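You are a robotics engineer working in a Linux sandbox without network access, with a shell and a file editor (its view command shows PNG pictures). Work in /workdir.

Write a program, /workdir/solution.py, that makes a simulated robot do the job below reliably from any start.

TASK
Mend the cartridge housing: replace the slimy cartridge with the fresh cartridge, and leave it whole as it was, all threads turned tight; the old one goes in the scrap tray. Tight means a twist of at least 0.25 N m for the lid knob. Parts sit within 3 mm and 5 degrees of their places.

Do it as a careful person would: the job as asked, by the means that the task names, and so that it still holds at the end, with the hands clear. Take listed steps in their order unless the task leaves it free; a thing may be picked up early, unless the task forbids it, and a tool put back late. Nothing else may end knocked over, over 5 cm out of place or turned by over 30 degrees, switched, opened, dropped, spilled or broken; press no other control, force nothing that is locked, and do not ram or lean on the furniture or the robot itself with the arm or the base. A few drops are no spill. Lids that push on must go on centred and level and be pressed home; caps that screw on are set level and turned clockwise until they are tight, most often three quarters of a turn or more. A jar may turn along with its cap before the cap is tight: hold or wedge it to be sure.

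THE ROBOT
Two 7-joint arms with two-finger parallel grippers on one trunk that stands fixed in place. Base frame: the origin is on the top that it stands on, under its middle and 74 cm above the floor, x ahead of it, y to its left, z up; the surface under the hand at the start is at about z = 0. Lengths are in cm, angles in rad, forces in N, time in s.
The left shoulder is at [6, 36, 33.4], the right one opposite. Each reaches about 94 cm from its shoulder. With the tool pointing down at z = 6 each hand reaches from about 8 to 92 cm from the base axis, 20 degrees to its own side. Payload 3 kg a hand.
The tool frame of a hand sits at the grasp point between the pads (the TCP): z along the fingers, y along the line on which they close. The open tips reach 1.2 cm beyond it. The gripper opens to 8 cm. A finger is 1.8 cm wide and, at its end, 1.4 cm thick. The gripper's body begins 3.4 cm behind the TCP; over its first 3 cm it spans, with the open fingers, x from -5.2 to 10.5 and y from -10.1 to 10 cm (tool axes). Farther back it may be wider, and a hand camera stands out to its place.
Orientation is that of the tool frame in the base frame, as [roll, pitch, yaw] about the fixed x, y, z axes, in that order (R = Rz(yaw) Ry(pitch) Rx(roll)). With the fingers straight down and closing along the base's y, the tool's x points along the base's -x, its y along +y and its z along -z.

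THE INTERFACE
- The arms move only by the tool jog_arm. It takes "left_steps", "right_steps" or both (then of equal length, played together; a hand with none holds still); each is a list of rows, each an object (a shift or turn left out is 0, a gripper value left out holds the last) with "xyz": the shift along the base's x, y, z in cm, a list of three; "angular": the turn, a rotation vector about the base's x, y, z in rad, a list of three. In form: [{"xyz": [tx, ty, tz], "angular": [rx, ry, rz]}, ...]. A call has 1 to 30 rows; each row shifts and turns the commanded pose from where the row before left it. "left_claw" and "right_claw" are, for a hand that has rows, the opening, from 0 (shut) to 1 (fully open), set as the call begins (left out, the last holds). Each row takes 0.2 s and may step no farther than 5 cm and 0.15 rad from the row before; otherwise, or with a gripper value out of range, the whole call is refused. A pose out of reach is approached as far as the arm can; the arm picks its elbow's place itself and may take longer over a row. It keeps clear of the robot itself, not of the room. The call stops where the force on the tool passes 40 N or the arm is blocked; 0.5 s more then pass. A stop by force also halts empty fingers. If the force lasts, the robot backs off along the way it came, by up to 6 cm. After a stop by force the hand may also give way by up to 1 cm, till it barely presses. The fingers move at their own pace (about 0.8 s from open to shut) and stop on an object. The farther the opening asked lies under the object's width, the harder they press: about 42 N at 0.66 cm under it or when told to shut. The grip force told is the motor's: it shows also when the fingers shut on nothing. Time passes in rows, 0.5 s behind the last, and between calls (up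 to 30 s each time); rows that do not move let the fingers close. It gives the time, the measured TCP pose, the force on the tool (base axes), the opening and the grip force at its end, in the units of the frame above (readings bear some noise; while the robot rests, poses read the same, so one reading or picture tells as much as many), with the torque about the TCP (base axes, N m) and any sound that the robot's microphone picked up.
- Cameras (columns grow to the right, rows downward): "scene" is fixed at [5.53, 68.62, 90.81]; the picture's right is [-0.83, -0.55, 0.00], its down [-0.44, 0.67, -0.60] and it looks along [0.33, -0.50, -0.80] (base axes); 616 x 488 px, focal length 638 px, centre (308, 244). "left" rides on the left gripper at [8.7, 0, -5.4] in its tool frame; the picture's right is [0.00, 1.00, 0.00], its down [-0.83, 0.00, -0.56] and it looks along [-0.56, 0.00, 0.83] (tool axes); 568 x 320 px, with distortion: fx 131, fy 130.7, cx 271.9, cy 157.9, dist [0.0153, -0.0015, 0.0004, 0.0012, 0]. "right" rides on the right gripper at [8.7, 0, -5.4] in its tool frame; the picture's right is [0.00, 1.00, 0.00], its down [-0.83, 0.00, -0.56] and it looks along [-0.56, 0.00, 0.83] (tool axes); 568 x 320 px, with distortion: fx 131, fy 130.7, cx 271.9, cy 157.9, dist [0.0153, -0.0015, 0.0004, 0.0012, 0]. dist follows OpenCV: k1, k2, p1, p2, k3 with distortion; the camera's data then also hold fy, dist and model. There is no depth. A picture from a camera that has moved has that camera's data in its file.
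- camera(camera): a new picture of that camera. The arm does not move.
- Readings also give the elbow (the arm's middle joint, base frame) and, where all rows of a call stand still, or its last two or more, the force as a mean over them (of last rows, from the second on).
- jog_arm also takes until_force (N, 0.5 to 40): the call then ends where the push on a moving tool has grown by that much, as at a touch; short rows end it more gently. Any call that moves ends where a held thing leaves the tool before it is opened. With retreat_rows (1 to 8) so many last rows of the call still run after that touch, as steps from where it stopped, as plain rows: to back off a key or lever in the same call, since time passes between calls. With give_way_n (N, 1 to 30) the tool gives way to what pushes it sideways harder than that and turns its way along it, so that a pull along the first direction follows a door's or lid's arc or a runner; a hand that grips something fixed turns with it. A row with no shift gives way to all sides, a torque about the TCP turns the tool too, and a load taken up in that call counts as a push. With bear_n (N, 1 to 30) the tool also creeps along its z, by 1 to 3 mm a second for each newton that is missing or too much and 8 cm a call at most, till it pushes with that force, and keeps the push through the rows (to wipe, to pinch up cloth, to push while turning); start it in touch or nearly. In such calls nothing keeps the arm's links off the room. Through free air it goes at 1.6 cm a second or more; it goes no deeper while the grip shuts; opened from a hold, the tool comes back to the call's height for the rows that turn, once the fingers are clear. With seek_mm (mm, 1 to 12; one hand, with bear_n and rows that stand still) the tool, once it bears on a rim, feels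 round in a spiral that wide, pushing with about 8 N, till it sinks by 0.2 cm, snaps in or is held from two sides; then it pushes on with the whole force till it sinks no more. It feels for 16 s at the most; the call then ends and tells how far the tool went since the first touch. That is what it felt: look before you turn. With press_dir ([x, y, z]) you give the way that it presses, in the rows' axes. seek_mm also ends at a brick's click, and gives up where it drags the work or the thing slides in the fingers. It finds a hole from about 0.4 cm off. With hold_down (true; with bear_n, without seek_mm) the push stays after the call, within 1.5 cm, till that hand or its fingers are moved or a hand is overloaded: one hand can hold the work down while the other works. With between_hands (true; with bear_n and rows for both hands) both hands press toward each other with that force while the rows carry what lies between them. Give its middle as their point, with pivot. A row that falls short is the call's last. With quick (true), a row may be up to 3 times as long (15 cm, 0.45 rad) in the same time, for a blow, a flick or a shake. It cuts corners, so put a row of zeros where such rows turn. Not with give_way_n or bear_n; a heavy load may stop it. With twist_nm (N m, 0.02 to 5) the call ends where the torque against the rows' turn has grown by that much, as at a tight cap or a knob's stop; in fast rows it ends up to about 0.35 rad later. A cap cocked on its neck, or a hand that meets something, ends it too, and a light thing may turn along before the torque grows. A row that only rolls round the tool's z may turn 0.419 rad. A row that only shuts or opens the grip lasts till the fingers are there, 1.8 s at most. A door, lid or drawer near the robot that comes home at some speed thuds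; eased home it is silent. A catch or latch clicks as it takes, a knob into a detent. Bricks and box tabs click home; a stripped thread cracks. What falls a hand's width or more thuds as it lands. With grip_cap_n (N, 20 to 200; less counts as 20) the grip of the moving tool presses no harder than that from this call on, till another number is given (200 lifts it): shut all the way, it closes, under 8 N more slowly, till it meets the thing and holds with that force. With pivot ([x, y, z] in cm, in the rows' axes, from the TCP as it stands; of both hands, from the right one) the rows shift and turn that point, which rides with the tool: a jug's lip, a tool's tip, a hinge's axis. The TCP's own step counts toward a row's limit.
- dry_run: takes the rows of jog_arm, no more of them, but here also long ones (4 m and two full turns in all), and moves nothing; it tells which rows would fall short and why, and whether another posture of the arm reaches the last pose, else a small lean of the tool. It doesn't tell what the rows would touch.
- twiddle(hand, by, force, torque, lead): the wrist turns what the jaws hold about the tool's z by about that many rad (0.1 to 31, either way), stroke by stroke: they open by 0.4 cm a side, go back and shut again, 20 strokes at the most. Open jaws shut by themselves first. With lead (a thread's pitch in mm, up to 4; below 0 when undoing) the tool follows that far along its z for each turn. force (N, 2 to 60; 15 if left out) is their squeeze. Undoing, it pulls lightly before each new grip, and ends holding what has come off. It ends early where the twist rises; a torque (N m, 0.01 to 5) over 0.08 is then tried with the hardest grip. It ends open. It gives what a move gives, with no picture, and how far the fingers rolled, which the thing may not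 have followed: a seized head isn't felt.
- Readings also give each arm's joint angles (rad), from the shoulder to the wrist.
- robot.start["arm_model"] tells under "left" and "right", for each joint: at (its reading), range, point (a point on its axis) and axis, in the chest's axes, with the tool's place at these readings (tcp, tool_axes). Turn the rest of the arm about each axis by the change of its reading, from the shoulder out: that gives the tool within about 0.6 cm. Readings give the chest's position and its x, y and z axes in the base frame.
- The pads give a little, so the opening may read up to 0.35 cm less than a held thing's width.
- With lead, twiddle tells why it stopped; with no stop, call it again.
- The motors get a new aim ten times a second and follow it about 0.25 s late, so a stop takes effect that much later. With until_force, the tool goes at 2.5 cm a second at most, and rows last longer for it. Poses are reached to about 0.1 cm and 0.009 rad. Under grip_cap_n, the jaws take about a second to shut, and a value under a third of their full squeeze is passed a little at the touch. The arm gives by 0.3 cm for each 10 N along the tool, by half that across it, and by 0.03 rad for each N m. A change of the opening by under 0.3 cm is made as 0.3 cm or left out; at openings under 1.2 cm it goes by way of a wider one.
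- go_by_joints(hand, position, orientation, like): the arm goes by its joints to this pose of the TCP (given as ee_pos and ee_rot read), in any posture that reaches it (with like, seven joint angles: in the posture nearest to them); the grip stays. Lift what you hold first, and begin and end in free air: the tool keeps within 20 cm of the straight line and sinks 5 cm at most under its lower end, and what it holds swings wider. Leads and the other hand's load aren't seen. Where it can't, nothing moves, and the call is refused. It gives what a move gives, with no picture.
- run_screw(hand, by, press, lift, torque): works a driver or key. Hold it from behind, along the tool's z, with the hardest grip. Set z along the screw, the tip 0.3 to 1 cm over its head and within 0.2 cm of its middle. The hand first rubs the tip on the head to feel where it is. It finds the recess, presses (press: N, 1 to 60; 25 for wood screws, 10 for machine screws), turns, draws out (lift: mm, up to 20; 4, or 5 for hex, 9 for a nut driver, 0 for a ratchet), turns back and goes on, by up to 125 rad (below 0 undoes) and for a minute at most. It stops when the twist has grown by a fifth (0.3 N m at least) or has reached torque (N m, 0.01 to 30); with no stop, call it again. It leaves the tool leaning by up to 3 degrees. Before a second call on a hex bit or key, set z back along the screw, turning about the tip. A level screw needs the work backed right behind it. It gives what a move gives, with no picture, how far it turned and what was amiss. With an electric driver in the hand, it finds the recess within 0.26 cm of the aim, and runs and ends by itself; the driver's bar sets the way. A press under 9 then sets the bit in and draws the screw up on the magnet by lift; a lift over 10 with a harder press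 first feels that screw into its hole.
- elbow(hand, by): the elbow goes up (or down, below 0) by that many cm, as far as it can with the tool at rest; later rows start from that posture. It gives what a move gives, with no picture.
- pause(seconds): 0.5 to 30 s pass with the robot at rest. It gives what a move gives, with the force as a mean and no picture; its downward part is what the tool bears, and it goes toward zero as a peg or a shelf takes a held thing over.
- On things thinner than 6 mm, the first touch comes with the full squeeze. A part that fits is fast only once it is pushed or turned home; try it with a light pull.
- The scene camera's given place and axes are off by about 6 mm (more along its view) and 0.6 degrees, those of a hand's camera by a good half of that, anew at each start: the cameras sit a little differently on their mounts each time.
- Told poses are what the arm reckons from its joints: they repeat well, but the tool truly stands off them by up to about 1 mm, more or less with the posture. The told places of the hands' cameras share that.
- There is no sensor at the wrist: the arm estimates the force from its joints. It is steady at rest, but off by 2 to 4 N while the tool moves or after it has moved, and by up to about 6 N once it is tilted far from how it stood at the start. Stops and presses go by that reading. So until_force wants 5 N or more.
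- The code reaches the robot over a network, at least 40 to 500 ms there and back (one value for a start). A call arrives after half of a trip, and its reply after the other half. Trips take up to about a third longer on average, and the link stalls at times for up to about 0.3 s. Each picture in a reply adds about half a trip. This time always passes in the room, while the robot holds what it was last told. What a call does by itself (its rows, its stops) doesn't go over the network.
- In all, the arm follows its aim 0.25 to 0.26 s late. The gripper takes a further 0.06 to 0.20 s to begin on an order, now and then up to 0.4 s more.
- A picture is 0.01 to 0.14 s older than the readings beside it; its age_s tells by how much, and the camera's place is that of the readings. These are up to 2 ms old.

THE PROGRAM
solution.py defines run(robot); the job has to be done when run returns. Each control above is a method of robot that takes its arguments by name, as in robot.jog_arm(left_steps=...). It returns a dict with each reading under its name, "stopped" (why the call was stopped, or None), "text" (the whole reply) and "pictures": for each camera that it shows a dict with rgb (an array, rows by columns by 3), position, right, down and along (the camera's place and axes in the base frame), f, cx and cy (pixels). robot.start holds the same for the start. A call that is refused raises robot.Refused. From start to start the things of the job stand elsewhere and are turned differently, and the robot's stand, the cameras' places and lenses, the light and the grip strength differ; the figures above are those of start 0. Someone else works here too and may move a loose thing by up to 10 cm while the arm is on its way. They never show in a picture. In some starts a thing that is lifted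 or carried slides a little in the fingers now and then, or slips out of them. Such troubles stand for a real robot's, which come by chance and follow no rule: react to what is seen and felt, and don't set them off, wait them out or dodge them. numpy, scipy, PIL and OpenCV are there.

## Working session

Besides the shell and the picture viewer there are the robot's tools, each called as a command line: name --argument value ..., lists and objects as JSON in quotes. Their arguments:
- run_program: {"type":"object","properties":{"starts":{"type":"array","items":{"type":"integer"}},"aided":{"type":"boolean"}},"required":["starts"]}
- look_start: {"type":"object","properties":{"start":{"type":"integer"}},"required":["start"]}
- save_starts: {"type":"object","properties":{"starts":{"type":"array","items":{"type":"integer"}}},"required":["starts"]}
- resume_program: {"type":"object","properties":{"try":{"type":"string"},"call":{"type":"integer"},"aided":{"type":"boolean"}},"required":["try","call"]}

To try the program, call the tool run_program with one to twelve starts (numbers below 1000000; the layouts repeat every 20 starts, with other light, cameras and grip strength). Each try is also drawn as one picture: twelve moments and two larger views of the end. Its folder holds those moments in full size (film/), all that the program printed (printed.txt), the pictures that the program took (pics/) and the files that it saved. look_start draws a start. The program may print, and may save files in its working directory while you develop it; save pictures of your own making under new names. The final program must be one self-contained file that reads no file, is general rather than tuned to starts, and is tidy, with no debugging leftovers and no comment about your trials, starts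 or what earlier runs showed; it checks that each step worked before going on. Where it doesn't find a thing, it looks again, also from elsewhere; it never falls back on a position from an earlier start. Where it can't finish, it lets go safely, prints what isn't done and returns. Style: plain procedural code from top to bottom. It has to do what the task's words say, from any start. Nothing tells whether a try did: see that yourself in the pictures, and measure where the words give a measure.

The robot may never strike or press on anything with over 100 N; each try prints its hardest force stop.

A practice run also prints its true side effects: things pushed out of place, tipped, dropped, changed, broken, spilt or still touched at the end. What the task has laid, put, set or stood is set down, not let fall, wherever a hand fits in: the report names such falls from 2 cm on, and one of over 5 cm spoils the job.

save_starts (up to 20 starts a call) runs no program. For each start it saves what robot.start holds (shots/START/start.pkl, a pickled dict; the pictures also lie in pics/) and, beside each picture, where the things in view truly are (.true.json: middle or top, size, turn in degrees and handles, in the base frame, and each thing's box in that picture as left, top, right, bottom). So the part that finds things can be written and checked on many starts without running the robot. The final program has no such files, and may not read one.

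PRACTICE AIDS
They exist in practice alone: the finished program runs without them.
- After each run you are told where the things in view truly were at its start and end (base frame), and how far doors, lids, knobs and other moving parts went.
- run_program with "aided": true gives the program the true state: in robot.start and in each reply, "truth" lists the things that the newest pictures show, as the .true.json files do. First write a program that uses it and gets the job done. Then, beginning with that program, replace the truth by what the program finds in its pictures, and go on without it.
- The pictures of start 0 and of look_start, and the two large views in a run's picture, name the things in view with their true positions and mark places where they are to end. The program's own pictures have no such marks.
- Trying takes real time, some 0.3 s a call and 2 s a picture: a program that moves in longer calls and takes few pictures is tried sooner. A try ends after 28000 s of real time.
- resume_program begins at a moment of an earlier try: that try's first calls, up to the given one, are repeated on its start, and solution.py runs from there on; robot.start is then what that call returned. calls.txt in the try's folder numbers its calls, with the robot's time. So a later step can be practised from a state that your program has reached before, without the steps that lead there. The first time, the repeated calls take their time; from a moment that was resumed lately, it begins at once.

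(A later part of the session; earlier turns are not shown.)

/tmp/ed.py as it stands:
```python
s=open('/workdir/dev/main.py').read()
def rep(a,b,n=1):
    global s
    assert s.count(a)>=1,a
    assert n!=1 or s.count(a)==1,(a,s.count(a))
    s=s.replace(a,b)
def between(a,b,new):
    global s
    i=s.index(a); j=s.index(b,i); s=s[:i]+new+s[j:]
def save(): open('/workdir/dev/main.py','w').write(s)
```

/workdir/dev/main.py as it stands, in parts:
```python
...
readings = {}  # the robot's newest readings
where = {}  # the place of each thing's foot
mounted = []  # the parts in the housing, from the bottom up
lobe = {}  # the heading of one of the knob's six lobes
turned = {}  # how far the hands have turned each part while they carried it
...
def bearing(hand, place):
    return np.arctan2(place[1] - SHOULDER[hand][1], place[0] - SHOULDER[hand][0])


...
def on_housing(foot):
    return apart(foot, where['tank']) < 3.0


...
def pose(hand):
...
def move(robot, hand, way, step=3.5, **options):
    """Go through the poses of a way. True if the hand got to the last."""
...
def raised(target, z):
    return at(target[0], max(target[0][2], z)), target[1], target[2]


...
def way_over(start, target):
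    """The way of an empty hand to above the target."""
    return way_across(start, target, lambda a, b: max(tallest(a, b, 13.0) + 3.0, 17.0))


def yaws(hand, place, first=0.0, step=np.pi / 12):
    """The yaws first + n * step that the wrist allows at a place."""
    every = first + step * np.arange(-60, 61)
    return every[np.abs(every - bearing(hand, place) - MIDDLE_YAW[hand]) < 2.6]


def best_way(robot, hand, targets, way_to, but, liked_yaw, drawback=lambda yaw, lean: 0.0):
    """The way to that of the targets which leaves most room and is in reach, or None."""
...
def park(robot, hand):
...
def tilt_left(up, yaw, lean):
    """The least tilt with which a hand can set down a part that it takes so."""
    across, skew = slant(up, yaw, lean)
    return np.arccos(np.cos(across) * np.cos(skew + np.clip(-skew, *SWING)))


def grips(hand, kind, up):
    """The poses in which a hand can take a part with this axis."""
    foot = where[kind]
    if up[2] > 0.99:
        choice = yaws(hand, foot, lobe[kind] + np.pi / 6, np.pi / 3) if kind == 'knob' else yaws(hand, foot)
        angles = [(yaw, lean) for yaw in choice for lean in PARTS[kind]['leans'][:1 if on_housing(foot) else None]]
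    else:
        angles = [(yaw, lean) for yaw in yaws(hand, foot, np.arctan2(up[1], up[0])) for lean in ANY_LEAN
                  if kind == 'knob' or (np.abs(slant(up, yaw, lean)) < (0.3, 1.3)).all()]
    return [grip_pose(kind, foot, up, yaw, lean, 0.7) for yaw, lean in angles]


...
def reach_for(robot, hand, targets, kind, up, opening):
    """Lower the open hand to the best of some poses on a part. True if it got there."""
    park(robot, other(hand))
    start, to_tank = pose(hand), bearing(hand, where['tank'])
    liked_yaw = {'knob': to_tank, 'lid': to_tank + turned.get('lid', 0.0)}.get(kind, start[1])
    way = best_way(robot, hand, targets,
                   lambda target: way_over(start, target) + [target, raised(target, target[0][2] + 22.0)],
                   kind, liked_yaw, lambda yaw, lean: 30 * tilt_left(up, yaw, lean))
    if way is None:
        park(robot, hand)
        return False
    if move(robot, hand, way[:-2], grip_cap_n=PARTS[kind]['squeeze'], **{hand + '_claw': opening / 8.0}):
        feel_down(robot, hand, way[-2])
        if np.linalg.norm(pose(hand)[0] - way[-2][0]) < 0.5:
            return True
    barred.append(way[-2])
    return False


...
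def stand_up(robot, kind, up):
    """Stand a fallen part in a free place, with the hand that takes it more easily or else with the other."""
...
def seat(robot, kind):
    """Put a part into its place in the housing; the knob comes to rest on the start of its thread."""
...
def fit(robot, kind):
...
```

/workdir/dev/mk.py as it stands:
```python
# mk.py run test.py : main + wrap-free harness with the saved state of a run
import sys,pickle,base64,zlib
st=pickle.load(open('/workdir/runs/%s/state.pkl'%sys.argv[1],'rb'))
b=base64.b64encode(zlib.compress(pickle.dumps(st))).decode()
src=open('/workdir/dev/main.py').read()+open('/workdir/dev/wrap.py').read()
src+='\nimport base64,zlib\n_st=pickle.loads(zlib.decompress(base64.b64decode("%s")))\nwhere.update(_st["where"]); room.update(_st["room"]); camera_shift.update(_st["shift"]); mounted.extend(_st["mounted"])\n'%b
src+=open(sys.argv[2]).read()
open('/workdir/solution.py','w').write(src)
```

```bash
cd /workdir; cat > /tmp/e5.py <<'EOF'
exec(open('/tmp/ed.py').read())
rep('''        choice = yaws(hand, foot, lobe[kind] + np.pi / 6, np.pi / 3) if kind == 'knob' else yaws(hand, foot)
''','''        step = np.pi / 6 if barred and not on_housing(foot) else np.pi / 3  # on the lobes, if need be
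        choice = yaws(hand, foot, lobe[kind] + np.pi / 6, step) if kind == 'knob' else yaws(hand, foot)
''')
rep("< (0.3, 1.3)).all()]","< (0.2, 1.3)).all()]")
between('''    start, to_tank = pose(hand)''','''    if move(robot, hand, way[:-2]''','''    to_tank = bearing(hand, where['tank'])
    for _ in range(2):
        start = pose(hand)
        liked_yaw = {'knob': to_tank, 'lid': to_tank + turned.get('lid', 0.0)}.get(kind, start[1])
        way = best_way(robot, hand, targets,
                       lambda target: way_over(start, target) + [target, raised(target, target[0][2] + 22.0)],
                       kind, liked_yaw, lambda yaw, lean: 30 * tilt_left(up, yaw, lean))
        if way:
            break
        park(robot, hand)
    else:
        return False
''')
save()
EOF
python3 /tmp/e5.py; sed -n '/^def grips/,/^def surround/p' dev/main.py; grep -E " (62[0-3]\.[0-9]) s" runs/064_start1027/calls.txt | head -8; grep -E " (77[5-9]\.[0-9]) s" runs/064_start1024/calls.txt; grep -E " (39[0-3]\.[0-9]) s" runs/064_start1031/calls.txt | head -5
```

```text
def grips(hand, kind, up):
    """The poses in which a hand can take a part with this axis."""
    foot = where[kind]
    if up[2] > 0.99:
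        step = np.pi / 6 if barred and not on_housing(foot) else np.pi / 3  # on the lobes, if need be
        choice = yaws(hand, foot, lobe[kind] + np.pi / 6, step) if kind == 'knob' else yaws(hand, foot)
        angles = [(yaw, lean) for yaw in choice for lean in PARTS[kind]['leans'][:1 if on_housing(foot) else None]]
    else:
        angles = [(yaw, lean) for yaw in yaws(hand, foot, np.arctan2(up[1], up[0])) for lean in ANY_LEAN
                  if kind == 'knob' or (np.abs(slant(up, yaw, lean)) < (0.2, 1.3)).all()]
    return [grip_pose(kind, foot, up, yaw, lean, 0.7) for yaw, lean in angles]


def wall_grips(hand, up):
    """The poses in which a hand can take the upturned lid by its wall."""
    return [(where['lid'] + up + side * heading(yaw + np.pi / 2), yaw, lean) for side in (-5.9, 5.9)
            for yaw in yaws(hand, where['lid'], np.arctan2(up[1], up[0])) for lean in ANY_LEAN[:-1]
            if (np.abs(slant(-up, yaw, lean)) < (0.12, 0.4)).all()]


def reach_for(robot, hand, targets, kind, up, opening):
    """Lower the open hand to the best of some poses on a part. True if it got there."""
    park(robot, other(hand))
    to_tank = bearing(hand, where['tank'])
    for _ in range(2):
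        start = pose(hand)
        liked_yaw = {'knob': to_tank, 'lid': to_tank + turned.get('lid', 0.0)}.get(kind, start[1])
        way = best_way(robot, hand, targets,
                       lambda target: way_over(start, target) + [target, raised(target, target[0][2] + 22.0)],
                       kind, liked_yaw, lambda yaw, lean: 30 * tilt_left(up, yaw, lean))
        if way:
            break
        park(robot, hand)
    else:
        return False
    if move(robot, hand, way[:-2], grip_cap_n=PARTS[kind]['squeeze'], **{hand + '_claw': opening / 8.0}):
        feel_down(robot, hand, way[-2])
        if np.linalg.norm(pose(hand)[0] - way[-2][0]) < 0.5:
            return True
    barred.append(way[-2])
    return False


def surround(robot, hand, kind, up=UP):
209 620.2 s jog_arm
210 622.0 s jog_arm
211 622.2 s camera
319 777.9 s jog_arm
320 778.0 s camera
321 778.2 s dry_run
136 391.5 s jog_arm
137 392.5 s elbow
138 392.8 s camera
```

```bash
cd /workdir; cat > /tmp/t1.py <<'EOF'

def _run(robot):
    readings.update(robot.start)
    robot.start['right_joint angles']=[0.529, 0.201, 0.075, 1.611, -0.016, 1.328, 0.606]
    robot.start['left_joint angles']=[0.031, -0.62, -0.075, 2.409, -0.045, 1.351, -0.019]
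    mounted[:]=[]
    where['fresh cartridge']=np.array([33.64, -19.42, 4.75]); up=np.array([-0.31, -0.95, 0.0]); up/=np.linalg.norm(up)
    stand_up(robot,'fresh cartridge',up)
    fit(robot,'fresh cartridge'); park(robot,'left'); park(robot,'right'); print('fitted')
EOF
python3 dev/mk.py 064_start1027 /tmp/t1.py
```

```text
(no output)
```

resume_program --try "064_start1027" --call 211 --aided true

```text
start 1027: the program ran to its end; ended at 1179 s after 442 calls; force stops 0; side effects: none; picture: runs/065_start1027/film.png
truly, at the start (base frame, cm): fresh cartridge middle [33.3, -26.4, 6.3], turned -5.0 degrees; housing lid middle [35.0, -5.0, 15.6], turned -90.0 degrees; lid knob middle [35.0, -5.0, 19.9], turned -90.0 degrees; scrap top [30.5, 22.1, 0.4], turned -82.0 degrees; leaflet middle [65.6, 21.1, 13.3], turned -96.0 degrees
truly, at the end (base frame, cm): fresh cartridge middle [31.6, -25.4, 4.6], turned -17.0 degrees; housing lid middle [55.7, -13.3, 2.9], turned -90.0 degrees; lid knob middle [46.2, -24.3, 1.4], turned -144.0 degrees; slimy cartridge middle [30.7, 22.1, 6.7], turned -90.0 degrees; scrap top [30.5, 22.1, 0.4], turned -82.0 degrees
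2.138, -0.356] [-0.093, -0.852, -0.538, 2.388, -0.393, 1.531, -0.454] None
t681 study fresh cartridge tilt 90 true (90, [31.6, -25.4, 4.6])
t704 by joints right [0.108, -1.693, 1.318, 3.021, 0.649, 1.737, -1.613] [-0.091, -0.848, -0.539, 2.384, -0.393, 1.534, -0.45] None
t747 study fresh cartridge tilt 90 true (90, [31.6, -25.4, 4.6])
t769 by joints right [1.7, -0.991, -0.3, 2.653, -0.471, 2.145, -0.33] [-0.093, -0.848, -0.538, 2.388, -0.393, 1.529, -0.45] None
t813 study fresh cartridge tilt 90 true (90, [31.6, -25.4, 4.6])
t836 by joints right [1.662, -0.981, -0.279, 2.655, -0.464, 2.133, -0.351] [-0.091, -0.852, -0.538, 2.388, -0.396, 1.529, -0.449] None
t879 study fresh cartridge tilt 90 true (90, [31.6, -25.4, 4.6])
t903 by joints right [1.676, -0.986, -0.293, 2.653, -0.464, 2.142, -0.34] [-0.093, -0.853, -0.538, 2.391, -0.394, 1.529, -0.449] None
t946 study fresh cartridge tilt 90 true (90, [31.6, -25.4, 4.6])
t969 by joints right [1.691, -0.99, -0.298, 2.653, -0.466, 2.145, -0.339] [-0.089, -0.848, -0.541, 2.384, -0.393, 1.532, -0.454] None
t1013 study fresh cartridge tilt 90 true (90, [31.6, -25.4, 4.6])
t1036 by joints right [1.649, -0.997, -0.288, 2.656, -0.468, 2.135, -0.351] [-0.091, -0.85, -0.539, 2.386, -0.393, 1.532, -0.452] None
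t1080 study fresh cartridge tilt 90 true (90, [31.6, -25.4, 4.6])
t1102 by joints right [1.665, -0.988, -0.286, 2.655, -0.464, 2.138, -0.346] [-0.091, -0.848, -0.539, 2.386, -0.393, 1.532, -0.456] None
t1146 study fresh cartridge tilt 90 true (90, [31.6, -25.4, 4.6])
t1167 by joints right [1.681, -0.988, -0.295, 2.653, -0.464, 2.143, -0.337] [-0.091, -0.848, -0.539, 2.384, -0.394, 1.532, -0.45] None
Traceback (most recent call last):
  File "solution.py", line 1168, in run
    try: _run(Rb()); print('end t%.0f'%readings['time'])
         ~~~~^^^^^^
  File "solution.py", line 1186, in _run
    fit(robot,'fresh cartridge'); park(robot,'left'); park(robot,'right'); print('fitted')
    ~~~^^^^^^^^^^^^^^^^^^^^^^^^^
  File "solution.py", line 1095, in w
    try: r=fn(*a,**k)
           ~~^^^^^^^^
  File "solution.py", line 1037, in fit
    seat(robot, kind)
    ~~~~^^^^^^^^^^^^^
  File "solution.py", line 1095, in w
    try: r=fn(*a,**k)
           ~~^^^^^^^^
  File "solution.py", line 1010, in seat
    find_upright(robot, kind)
    ~~~~~~~~~~~~^^^^^^^^^^^^^
  File "solution.py", line 977, in find_upright
    raise Stuck('the %s does not stand upright' % kind)
<run_path>.Stuck: the fresh cartridge does not stand upright
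```

```bash
cd /workdir; cat > /tmp/t1.py <<'EOF'

def _run(robot):
    readings.update(robot.start)
    robot.start['right_joint angles']=[0.529, 0.201, 0.075, 1.611, -0.016, 1.328, 0.606]
    robot.start['left_joint angles']=[0.031, -0.62, -0.075, 2.409, -0.045, 1.351, -0.019]
    mounted[:]=['fresh cartridge','lid']
    seat(robot,'knob'); park(robot,'left'); park(robot,'right'); print('seated')
EOF
python3 dev/mk.py 064_start1024 /tmp/t1.py
```

```text
(no output)
```

resume_program --try "064_start1024" --call 320 --aided true

```text
start 1024: the program ran to its end; ended at 926 s after 62 calls; force stops 0; side effects: none; picture: runs/066_start1024/film.png
truly, at the start (base frame, cm): fresh cartridge middle [13.4, -12.9, 6.3], turned 24.0 degrees; housing lid middle [30.0, 5.0, 15.6], turned -90.0 degrees; lid knob middle [30.0, 5.0, 19.9], turned -90.0 degrees; scrap top [29.7, 32.2, 0.4], turned -66.0 degrees; leaflet middle [53.7, 21.5, 13.3], turned -96.0 degrees
truly, at the end (base frame, cm): housing lid middle [29.7, 5.3, 15.6], turned -93.0 degrees; lid knob middle [29.6, 5.4, 20.4], turned 177.0 degrees; slimy cartridge middle [29.9, 32.2, 6.7], turned -107.0 degrees; scrap top [29.7, 32.2, 0.4], turned -66.0 degrees
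seated
end t926
```

```bash
cd /workdir; wc -l dev/main.py; python3 -m py_compile dev/main.py && echo ok; awk 'length>120' dev/main.py | wc -l; python3 -m pyflakes dev/main.py 2>&1 | head; cp dev/main.py solution.py; cp dev/main.py dev/main_v13.py; sed -n 1,420p solution.py
```

```text
1071 dev/main.py
ok
0
python3.13: No module named pyflakes
"""Swap the cartridge of the housing.

Knob and lid are set aside, the slimy cartridge goes into the tray and the fresh one
into the tank, then the lid is seated and the knob turned tight. Lengths are in cm.
A hand's pose is (place, yaw, lean): the hand leans back towards the heading of its yaw.
"""
import cv2
import numpy as np
from scipy.optimize import differential_evolution, minimize
from scipy.spatial.transform import Rotation

SHOULDER = {'left': np.array([6.0, 36.0]), 'right': np.array([6.0, -36.0])}
PARK = {'left': np.array([28.0, 62.0, 45.0]), 'right': np.array([28.0, -62.0, 45.0])}
MIDDLE_YAW = {'left': -0.8, 'right': 0.8}  # middle of the wrist's range, from the arm's bearing
MIRROR = {'left': 1, 'right': -1}  # the sense in which the last joint turns the hand
CAMERA_IN_TOOL = np.array([8.7, 0.0, -5.4])
SHOULDER_HEIGHT, UPPER_ARM, LOWER_ARM = 33.4, 32.7, 39.3
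LEAN = 0.715  # the camera looks down, and the palm clears the tank's rod
ANY_LEAN = np.arange(-0.75, 1.1, 0.15)  # those tried on a fallen part
SWING = (-0.6, 0.92)  # the leans at which a hand can set a part on the table
MEETING = np.array([46.0, 0.0, 44.0])  # where one hand passes the lid to the other
ROD_TOP = 19.7
TRAY_FLOOR = 0.4
THREAD = 0.5  # the knob's travel on its rod
TRIES = 10  # for each part that is to be moved
UP = np.array([0.0, 0.0, 1.0])
STILL = {'xyz': [0.0, 0.0, 0.0]}

# Heights count from a part's foot. seat: the foot's height in the housing. face: the height of the
# coloured top, a ring on it and one around it. grip: the height of the fingers on it. squeeze: the
# grip that it bears, in N. leans: those of a hand on the upright part. shape: the profile, as radii
# and heights. pleats: the stretch of the profile that lacks the part's colour.
CARTRIDGE = dict(radius=4.8, height=12.5, seat=2.0, face=(10.5, 2.6, 4.4, 5.3, 6.5),
                 grip=12.15, squeeze=20, leans=(LEAN,), pleats=1,
                 shape=((4.75, 0), (4.75, 0.7), (4.75, 9.8), (4.75, 10.5), (2.15, 10.5), (2.15, 12.5)))
PARTS = {
    'knob': dict(radius=2.6, height=2.8, seat=18.5, face=(2.5, 0.0, 2.1, 3.0, 4.5),
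                 grip=2.0, squeeze=200, leans=(0.0, 0.4, 0.8, -0.45),
                 shape=((1.4, 0), (1.4, 1.2), (2.3, 1.2), (2.3, 2.7))),
    'lid': dict(radius=6.8, height=5.8, seat=12.7, face=(2.0, 3.2, 6.4, 6.8, 9.2),
                grip=5.25, squeeze=200, leans=(0.0, 0.45),
                shape=((5.5, 0), (5.5, 0.8), (6.8, 0.8), (6.8, 1.35), (5.8, 1.35), (2.15, 3.6), (2.15, 5.8))),
    'old cartridge': CARTRIDGE,
    'fresh cartridge': CARTRIDGE,
    'tank': dict(radius=7.2, height=13.5, seat=0.0, face=(13.5, 5.0, 6.7, 7.5, 9.0)),
    'tray': dict(radius=10.5, height=3.0, seat=0.0, face=(3.0, 6.0, 7.8, 11.0, 13.0)),
}
# Ranges of (red - green) / sum, (green - blue) / sum and brightness, all against the bare table.
COLOURS = {
    'knob': ((0.15, -0.06, 0.2), (1.0, 0.06, 2.0)),
    'lid': ((-0.03, -0.04, 0.0), (0.03, 0.03, 0.64)),
    'old cartridge': ((-0.15, -0.05, 0.3), (-0.02, 0.07, 1.3)),
    'fresh cartridge': ((-0.3, -0.4, 0.3), (-0.035, -0.075, 2.0)),
    'tank': ((0.005, 0.022, 0.2), (0.06, 0.125, 1.5)),
    'tray': ((0.035, 0.115, 0.4), (0.15, 0.4, 2.0)),
    'table': ((-0.02, -0.02, 0.62), (0.016, 0.018, 1.35)),
}
# The round edges by which a part is measured: radius, height, and the mix of red, green and blue
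# that falls most from inside the edge to outside.
EDGES = {
    'knob': [(2.36, 2.8, (1, -1, 0))],
    'lid': [(2.08, 5.8, (1, 1, 1)), (6.75, 1.35, (-1, -1, -1))],
    'old cartridge': [(4.76, 10.5, (-1, 1.15, 0)), (4.75, 10.5, (-1, 1, 1))],
    'fresh cartridge': [(4.76, 10.5, (-1, 0, 1))],
    'tank': [(6.87, 13.5, (1, 0, -1)), (6.03, 13.5, (1, 1, 1))],
}
HOLLOW = ((6.75, 0.8), (5.0, 0.0), (1.25, 2.9))  # the edges of the lid's underside, all darker within

CELL = 0.25
GRID = np.stack(np.meshgrid(np.arange(0.0, 76.0, CELL), np.arange(-66.0, 66.0, CELL), indexing='ij'), -1)
TURN = np.arange(72) * np.pi / 36
HAND = np.array(
    [(x, y, z) for x, wide, z in ((-0.9, 5, 1.2), (0.9, 5, 1.2), (0, 7, -2)) for y in (-wide, wide)]
    + [(x, y, z) for x, z in ((-3, -4.3), (3, -4.3), (-4, -7), (4, -7)) for y in (-10, -6, -2, 2, 6, 10)]
    + [(x, y, z) for x, z in ((-5.2, -4.5), (-5.2, -8), (6.5, -4.5), (10, -5.4), (10.5, -8)) for y in (-3, 3)]
    + [(6.5 * np.cos(a), 6.5 * np.sin(a), z) for a in TURN[::9] for z in (-12, -17, -22, -28)])
FOREARM = np.array([(x, y, -5.5) for x in (0, -10, -20) for y in (-8, 0, 8)])  # its underside, from the wrist

readings = {}  # the robot's newest readings
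where = {}  # the place of each thing's foot
mounted = []  # the parts in the housing, from the bottom up
lobe = {}  # the heading of one of the knob's six lobes
turned = {}  # how far the hands have turned each part while they carried it
camera_shift = {}  # each hand camera's error, in its tool frame
room = {}  # the table's clutter, and how far ahead the hands may go
barred = []  # poses that a hand did not get to


class Stuck(Exception):
    pass


# Geometry

def at(xy, z):
    return np.array([xy[0], xy[1], z], float)


def apart(a, b):
    return np.linalg.norm(np.asarray(a)[..., :2] - np.asarray(b)[..., :2], axis=-1)


def heading(yaw):
    return np.array([np.cos(yaw), np.sin(yaw), 0.0])


def axis(toward, tilt):
    return heading(toward) * np.sin(tilt) + UP * np.cos(tilt)


def tipped(points, up):
    """The points of an upright part when it is given this axis."""
    return points @ Rotation.from_euler('ZY', [np.arctan2(up[1], up[0]), np.arccos(up[2])]).as_matrix().T


def other(hand):
    return 'left' if hand == 'right' else 'right'


def bearing(hand, place):
    return np.arctan2(place[1] - SHOULDER[hand][1], place[0] - SHOULDER[hand][0])


def attitude(yaw, lean):
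    return Rotation.from_euler('ZY', [yaw, lean + np.pi])


def plane(z):
    return np.dstack([GRID, np.full(GRID.shape[:2], z)])


def circles(middle, radii):
    return middle + np.multiply.outer(radii, np.stack([np.cos(TURN), np.sin(TURN), 0 * TURN], -1))


def off_line(points, a, b):
    """The level distance of points from the stretch between a and b."""
    span = b[..., :2] - a[:2]
    share = np.clip(((points[..., :2] - a[:2]) * span).sum(-1) / (apart(a, b) ** 2 + 1e-9), 0, 1)
    return apart(points, a[:2] + share[..., None] * span)


def obstacles(but=None):
    """Everything on the table as upright cylinders: rows of x, y, radius, top."""
    rows = [(*foot[:2], PARTS[kind]['radius'], foot[2] + PARTS[kind]['height'])
            for kind, foot in where.items() if kind != but]
    if 'tank' in where:
        rows += [(*where['tank'][:2], 0.6, ROD_TOP), (*where['tank'][:2], 11.5, 6.0)]
    if 'clutter' not in room:
        return np.array([(35.0, 0.0, 100.0, 30.0)])
    tops = room['clutter'][::8, ::8]
    return np.vstack([rows, np.column_stack([GRID[::8, ::8][tops > 0], np.ones((tops > 0).sum()), tops[tops > 0]])])


def tallest(a, b, reach, but=None):
    """The top of the tallest thing within reach of the stretch between a and b."""
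    things = obstacles(but)
    return things[off_line(things, a, b) < things[:, 2] + reach, 3].max(initial=0.0)


def arm(hand, target):
    """The elbow at its highest, the wrist and the forearm's attitude for a pose of the hand."""
    shoulder, back = at(SHOULDER[hand], SHOULDER_HEIGHT), attitude(*target[1:]).apply(-UP)
    wrist = flange = target[0] + 20.7 * back
    for _ in range(3):
        reach, way = np.linalg.norm(wrist - shoulder), bearing(hand, wrist)
        rise = np.arcsin((wrist - shoulder)[2] / reach)
        rise += np.arccos(np.clip((UPPER_ARM ** 2 + reach ** 2 - LOWER_ARM ** 2) / (2 * UPPER_ARM * reach), -1, 1))
        elbow = shoulder + UPPER_ARM * (heading(way) * np.cos(rise) + UP * np.sin(rise))
        forearm = Rotation.from_euler('ZY', [way, np.arctan2((elbow - wrist)[2], apart(elbow, wrist)) + 0.21])
        across = np.cross(back, np.cross(back, forearm.apply([1, 0, 0])))
        wrist = flange + 8.8 * across / np.linalg.norm(across)
    return elbow, wrist, forearm


def strain(hand, target):
    """Grows as the hand comes in line with the forearm, or its roll nears the end of its range."""
    place, yaw, lean = target
    bend = -arm(hand, target)[2].apply(UP) @ attitude(yaw, lean).apply(UP)
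    roll = yaw - bearing(hand, place) - MIDDLE_YAW[hand]
    return 25 * max(0.6 - bend, 0) + 100 * max(-bend, 0) + max(abs(roll) - 1.5, 0)


def crowding(hand, target, but):
    """How badly the arm at this pose crowds the things on the table and the other arm's base."""
    _, wrist, forearm = arm(hand, target)
    points = np.vstack([target[0] + attitude(*target[1:]).apply(HAND), wrist + forearm.apply(FOREARM)])
    if points[:, 2].min() < 0.2 or points[:, 0].max() > room['ahead']:
        return np.inf
    things = np.vstack([obstacles(but), (*SHOULDER[other(hand)], 12.0, 50.0)])
    gaps = np.dstack([apart(points[:, None], things) - things[:, 2], points[:, None, 2] - things[:, 3]])
    gap = (np.linalg.norm(np.maximum(gaps, 0), axis=2) + 2 * np.minimum(gaps.max(2), 0)).min(1)
    return (np.maximum(3.0 - gap, 0) ** 2).sum() / 4


def burden(hand, target, but):
    """How unfit a pose is for a hand."""
    place, yaw, lean = target
    failures = sum(np.linalg.norm(place - bad[0]) < 2.0 and np.hypot(yaw - bad[1], lean - bad[2]) < 0.4
                   for bad in barred)
    return crowding(hand, target, but) + strain(hand, target) + 20 * failures + 2 * abs(lean) + 0.2 * place[2]


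def awkwardness(hand, places):
    """Grows where places on the table lie far from a hand's shoulder or behind the housing."""
    reach = apart(places, SHOULDER[hand]) + 0.01
    wrist = places[..., :2] + (SHOULDER[hand] - places[..., :2]) * (10 / reach)[..., None]
    return 0.2 * reach + 2 * np.maximum(reach - 68, 0) + 2 * np.maximum(18 - apart(wrist, where['tank']), 0)


def on_housing(foot):
    return apart(foot, where['tank']) < 3.0


def hand_for(place):
    return 'right' if on_housing(place) else min(SHOULDER, key=lambda hand: awkwardness(hand, place))


# Moving

def pose(hand):
    place = np.array(readings[hand + '_ee_pos'], float)
    axes = Rotation.from_euler('xyz', readings[hand + '_ee_rot']).as_matrix()
    yaw = np.arctan2(-axes[0, 1], axes[1, 1])
    lean = np.arctan2(-axes[:, 2] @ heading(yaw), -axes[2, 2])
    wound = bearing(hand, place) + MIRROR[hand] * readings[hand + '_joint angles'][6]
    return place, yaw + 2 * np.pi * np.round((wound - yaw) / (2 * np.pi)), lean


def rows_through(hand, way, step, turn):
    """Rows that lead from the hand's pose through the poses of a way, with a halt at each."""
    place, yaw, lean = pose(hand)
    before = Rotation.from_euler('xyz', readings[hand + '_ee_rot'])
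    askew = (attitude(yaw, lean) * before.inv()).as_rotvec()  # after a move that fell short
    count = int(np.linalg.norm(askew) / turn + 0.7)
    rows = [{'angular': (askew / count).tolist()} for _ in range(count)]
    before = attitude(yaw, lean) if rows else before
    for to_place, to_yaw, to_lean in way:
        count = int(max(np.linalg.norm(to_place - place) / step, np.hypot(to_yaw - yaw, to_lean - lean) / turn)) + 1
        for share in np.arange(1, count + 1) / count:
            after = attitude(yaw + share * (to_yaw - yaw), lean + share * (to_lean - lean))
            rows.append({'xyz': ((to_place - place) / count).tolist(),
                         'angular': (after * before.inv()).as_rotvec().tolist()})
            before = after
        rows.append(STILL)
        place, yaw, lean = to_place, to_yaw, to_lean
    return rows


def move(robot, hand, way, step=3.5, **options):
    """Go through the poses of a way. True if the hand got to the last."""
    rows = rows_through(hand, way, step, 0.11) + [STILL]
    for first in range(0, len(rows), 30):
        readings.update(robot.jog_arm(**{hand + '_steps': rows[first:first + 30]}, **options))
        if readings['stopped']:
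            return False
    if readings[hand + '_elbow'][2] < arm(hand, pose(hand))[0][2] - 3.0:
        readings.update(robot.elbow(hand=hand, by=30))
    place, yaw, lean = pose(hand)
    return np.linalg.norm(place - way[-1][0]) < 0.8 and np.hypot(yaw - way[-1][1], lean - way[-1][2]) < 0.06


def in_reach(robot, hand, way):
    rows = [row for row in rows_through(hand, way, 30.0, 0.6) if row is not STILL]
    return 'every row is in reach' in robot.dry_run(**{hand + '_steps': rows})['text']


def feel_down(robot, hand, target, step=1.0):
    """Sink to a pose, stopping at a touch. True if nothing was in the way."""
    for _ in range(4):
        before = pose(hand)[0][2]
        if move(robot, hand, [target], step, until_force=8):
            return True
        if before - pose(hand)[0][2] < 0.3 or 'left the tool' in (readings['stopped'] or ''):
            break
    return False


def jaws(robot, hand, opening):
    readings.update(robot.jog_arm(**{hand + '_steps': [STILL] * 6, hand + '_claw': opening / 8.0}))


def holds(hand, thinnest=2.0):
    return thinnest < readings[hand + '_finger_gap'] < 5.4 and readings[hand + '_grip_force'] > 5


def raised(target, z):
    return at(target[0], max(target[0][2], z)), target[1], target[2]


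def way_across(start, target, height):
    """The way up, across and to above the target, at the height that a stretch needs and clear of the wall."""
    swing = max(attitude(*angles).apply(HAND)[:, 0].max() for angles in np.linspace(start[1:], target[1:], 12))
    way = [start, target]
    if max(start[0][0], target[0][0]) + swing > room['ahead']:
        way[1:1] = [(np.minimum(place, [room['ahead'] - swing, np.inf, np.inf]), yaw, lean) for place, yaw, lean in way]
    z = max(height(a[0], b[0]) for a, b in zip(way, way[1:]))
    return [raised(stop, z) for stop in way]


def way_over(start, target):
    """The way of an empty hand to above the target."""
    return way_across(start, target, lambda a, b: max(tallest(a, b, 13.0) + 3.0, 17.0))


def yaws(hand, place, first=0.0, step=np.pi / 12):
    """The yaws first + n * step that the wrist allows at a place."""
    every = first + step * np.arange(-60, 61)
    return every[np.abs(every - bearing(hand, place) - MIDDLE_YAW[hand]) < 2.6]


def best_way(robot, hand, targets, way_to, but, liked_yaw, drawback=lambda yaw, lean: 0.0):
    """The way to that of the targets which leaves most room and is in reach, or None."""
    costs = [burden(hand, target, but) + drawback(*target[1:]) + 0.5 * abs(target[1] - liked_yaw) for target in targets]
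    for index in np.argsort(costs)[:60]:
        way = way_to(targets[index])
        if costs[index] < np.inf and in_reach(robot, hand, way):
            return way
    return None


def twisted(hand):
    """True if the upper arm or the forearm has rolled far round, which leaves the arm little reach."""
    return np.abs(readings[hand + '_joint angles'])[[2, 4]].max() > 1.9


def park(robot, hand):
    away = np.linalg.norm(pose(hand)[0] - PARK[hand]) > 2.0
    failed = away and not move(robot, hand, way_over(pose(hand), (PARK[hand], 0.0, 0.0)), **{hand + '_claw': 1.0})
    if failed or twisted(hand):
        move(robot, hand, [raised(pose(hand), 40.0)])
        readings.update(robot.go_by_joints(hand=hand, position=PARK[hand].tolist(), orientation=[np.pi, 0.0, np.pi],
                                           like=robot.start[hand + '_joint angles']))
    if np.linalg.norm(pose(hand)[0] - PARK[hand]) > 5.0:
        raise Stuck('the %s hand cannot get out of the way' % hand)


def go(robot, hand, targets, liked_yaw=None):
    """Take the empty hand to the best of some poses, the other hand parked."""
    park(robot, other(hand))
    for _ in range(3):
        start = pose(hand)
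        way = best_way(robot, hand, targets, lambda target: way_over(start, target) + [target], None,
                       start[1] if liked_yaw is None else liked_yaw)
        if way and move(robot, hand, way[:-1], **{hand + '_claw': 1.0}):
            if way[-1][0][2] < pose(hand)[0][2] - 0.3:
                feel_down(robot, hand, way[-1])
            return
        park(robot, hand)
    raise Stuck('a place to look from is out of reach')


# Reading pictures

def project(picture, points):
    rays = points - picture['position']
    depth = np.maximum(rays @ picture['along'], 1e-3)
    x, y = rays @ picture['right'] / depth, rays @ picture['down'] / depth
    k1, k2, p1, p2, k3 = picture['dist']
    r2 = np.minimum(x * x + y * y, 9.0)
    gain = 1 + r2 * (k1 + r2 * (k2 + r2 * k3))
    u = picture['f'] * (x * gain + 2 * p1 * x * y + p2 * (r2 + 2 * x * x)) + picture['cx']
    v = picture['fy'] * (y * gain + p1 * (r2 + 2 * y * y) + 2 * p2 * x * y) + picture['cy']
    return u.astype(np.float32), v.astype(np.float32)


def sample(picture, image, points):
    """The values of an image, laid over the picture, at points in the room."""
    return cv2.remap(image.astype(np.float32), *project(picture, points), cv2.INTER_LINEAR, borderValue=0)


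def snap(robot, hand):
    """A picture from a hand, with its colours measured against the table's."""
    picture = dict(robot.camera(camera=hand)['pictures'][hand])
    tool = Rotation.from_euler('xyz', readings[hand + '_ee_rot'])
    picture['position'] = picture['position'] + tool.apply(camera_shift.get(hand, np.zeros(3)))
    rgb = picture['rgb'].astype(np.float32)
    v, u = np.indices(rgb.shape[:2]) - np.array([picture['cy'], picture['cx']])[:, None, None]
    picture['open'] = (v < 22) | ((v < 85) & (np.abs(u) < 40))  # not behind the gripper
    table = plane(0.0)[40:240:4, 84:444:4]
    colours = sample(picture, rgb, table)[sample(picture, picture['open'], table) > 0.99] + 0.1
    brightness = colours.mean(1, keepdims=True)
    rgb /= np.median(colours / brightness, axis=0) * np.median(brightness)
    red, green, blue = cv2.split(cv2.GaussianBlur(rgb, (0, 0), 1.0))
    total = red + green + blue + 0.05
    picture['rgb'] = rgb
    picture['hue'] = np.dstack([(red - green) / total, (green - blue) / total, total / 3])
    return picture


def coloured(picture, kind):
    low, high = COLOURS[kind]
    return ((picture['hue'] > low) & (picture['hue'] < high)).all(-1) & picture['open']


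def disc(outer, inner=0.0):
    steps = np.arange(-int(outer / CELL), int(outer / CELL) + 1) * CELL
    radius = np.hypot(*np.meshgrid(steps, steps))
    return ((radius >= inner) & (radius <= outer)).astype(np.uint8)


def ring_mean(values, inner, outer):
    ring = disc(outer, inner).astype(np.float32)
    return cv2.filter2D(values, -1, ring / ring.sum(), borderType=cv2.BORDER_CONSTANT)


def likeness(picture, kind, foot_z):
    """For each cell of the table, how much the picture looks like that thing being there."""
    height, *rings = PARTS[kind]['face']
    colour = sample(picture, coloured(picture, kind), plane(foot_z + height))
    standing = ring_mean(colour, *rings[:2]) - ring_mean(colour, *rings[2:])
    if PARTS[kind] is not CARTRIDGE or foot_z > 0:
        return standing
    # On its side, a cartridge shows little more of its colour than the rims of its ends.
    ends = ring_mean(sample(picture, coloured(picture, kind), plane(CARTRIDGE['radius'])), 0.0, 7.0)
    return np.maximum(standing, 0.45 * np.tanh(14 * ring_mean(ends, 0.0, 4.0)))


def sighting(pictures, kind, foot_z, allowed=True):
    """The score and the place of the best match of a thing among the allowed cells."""
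```

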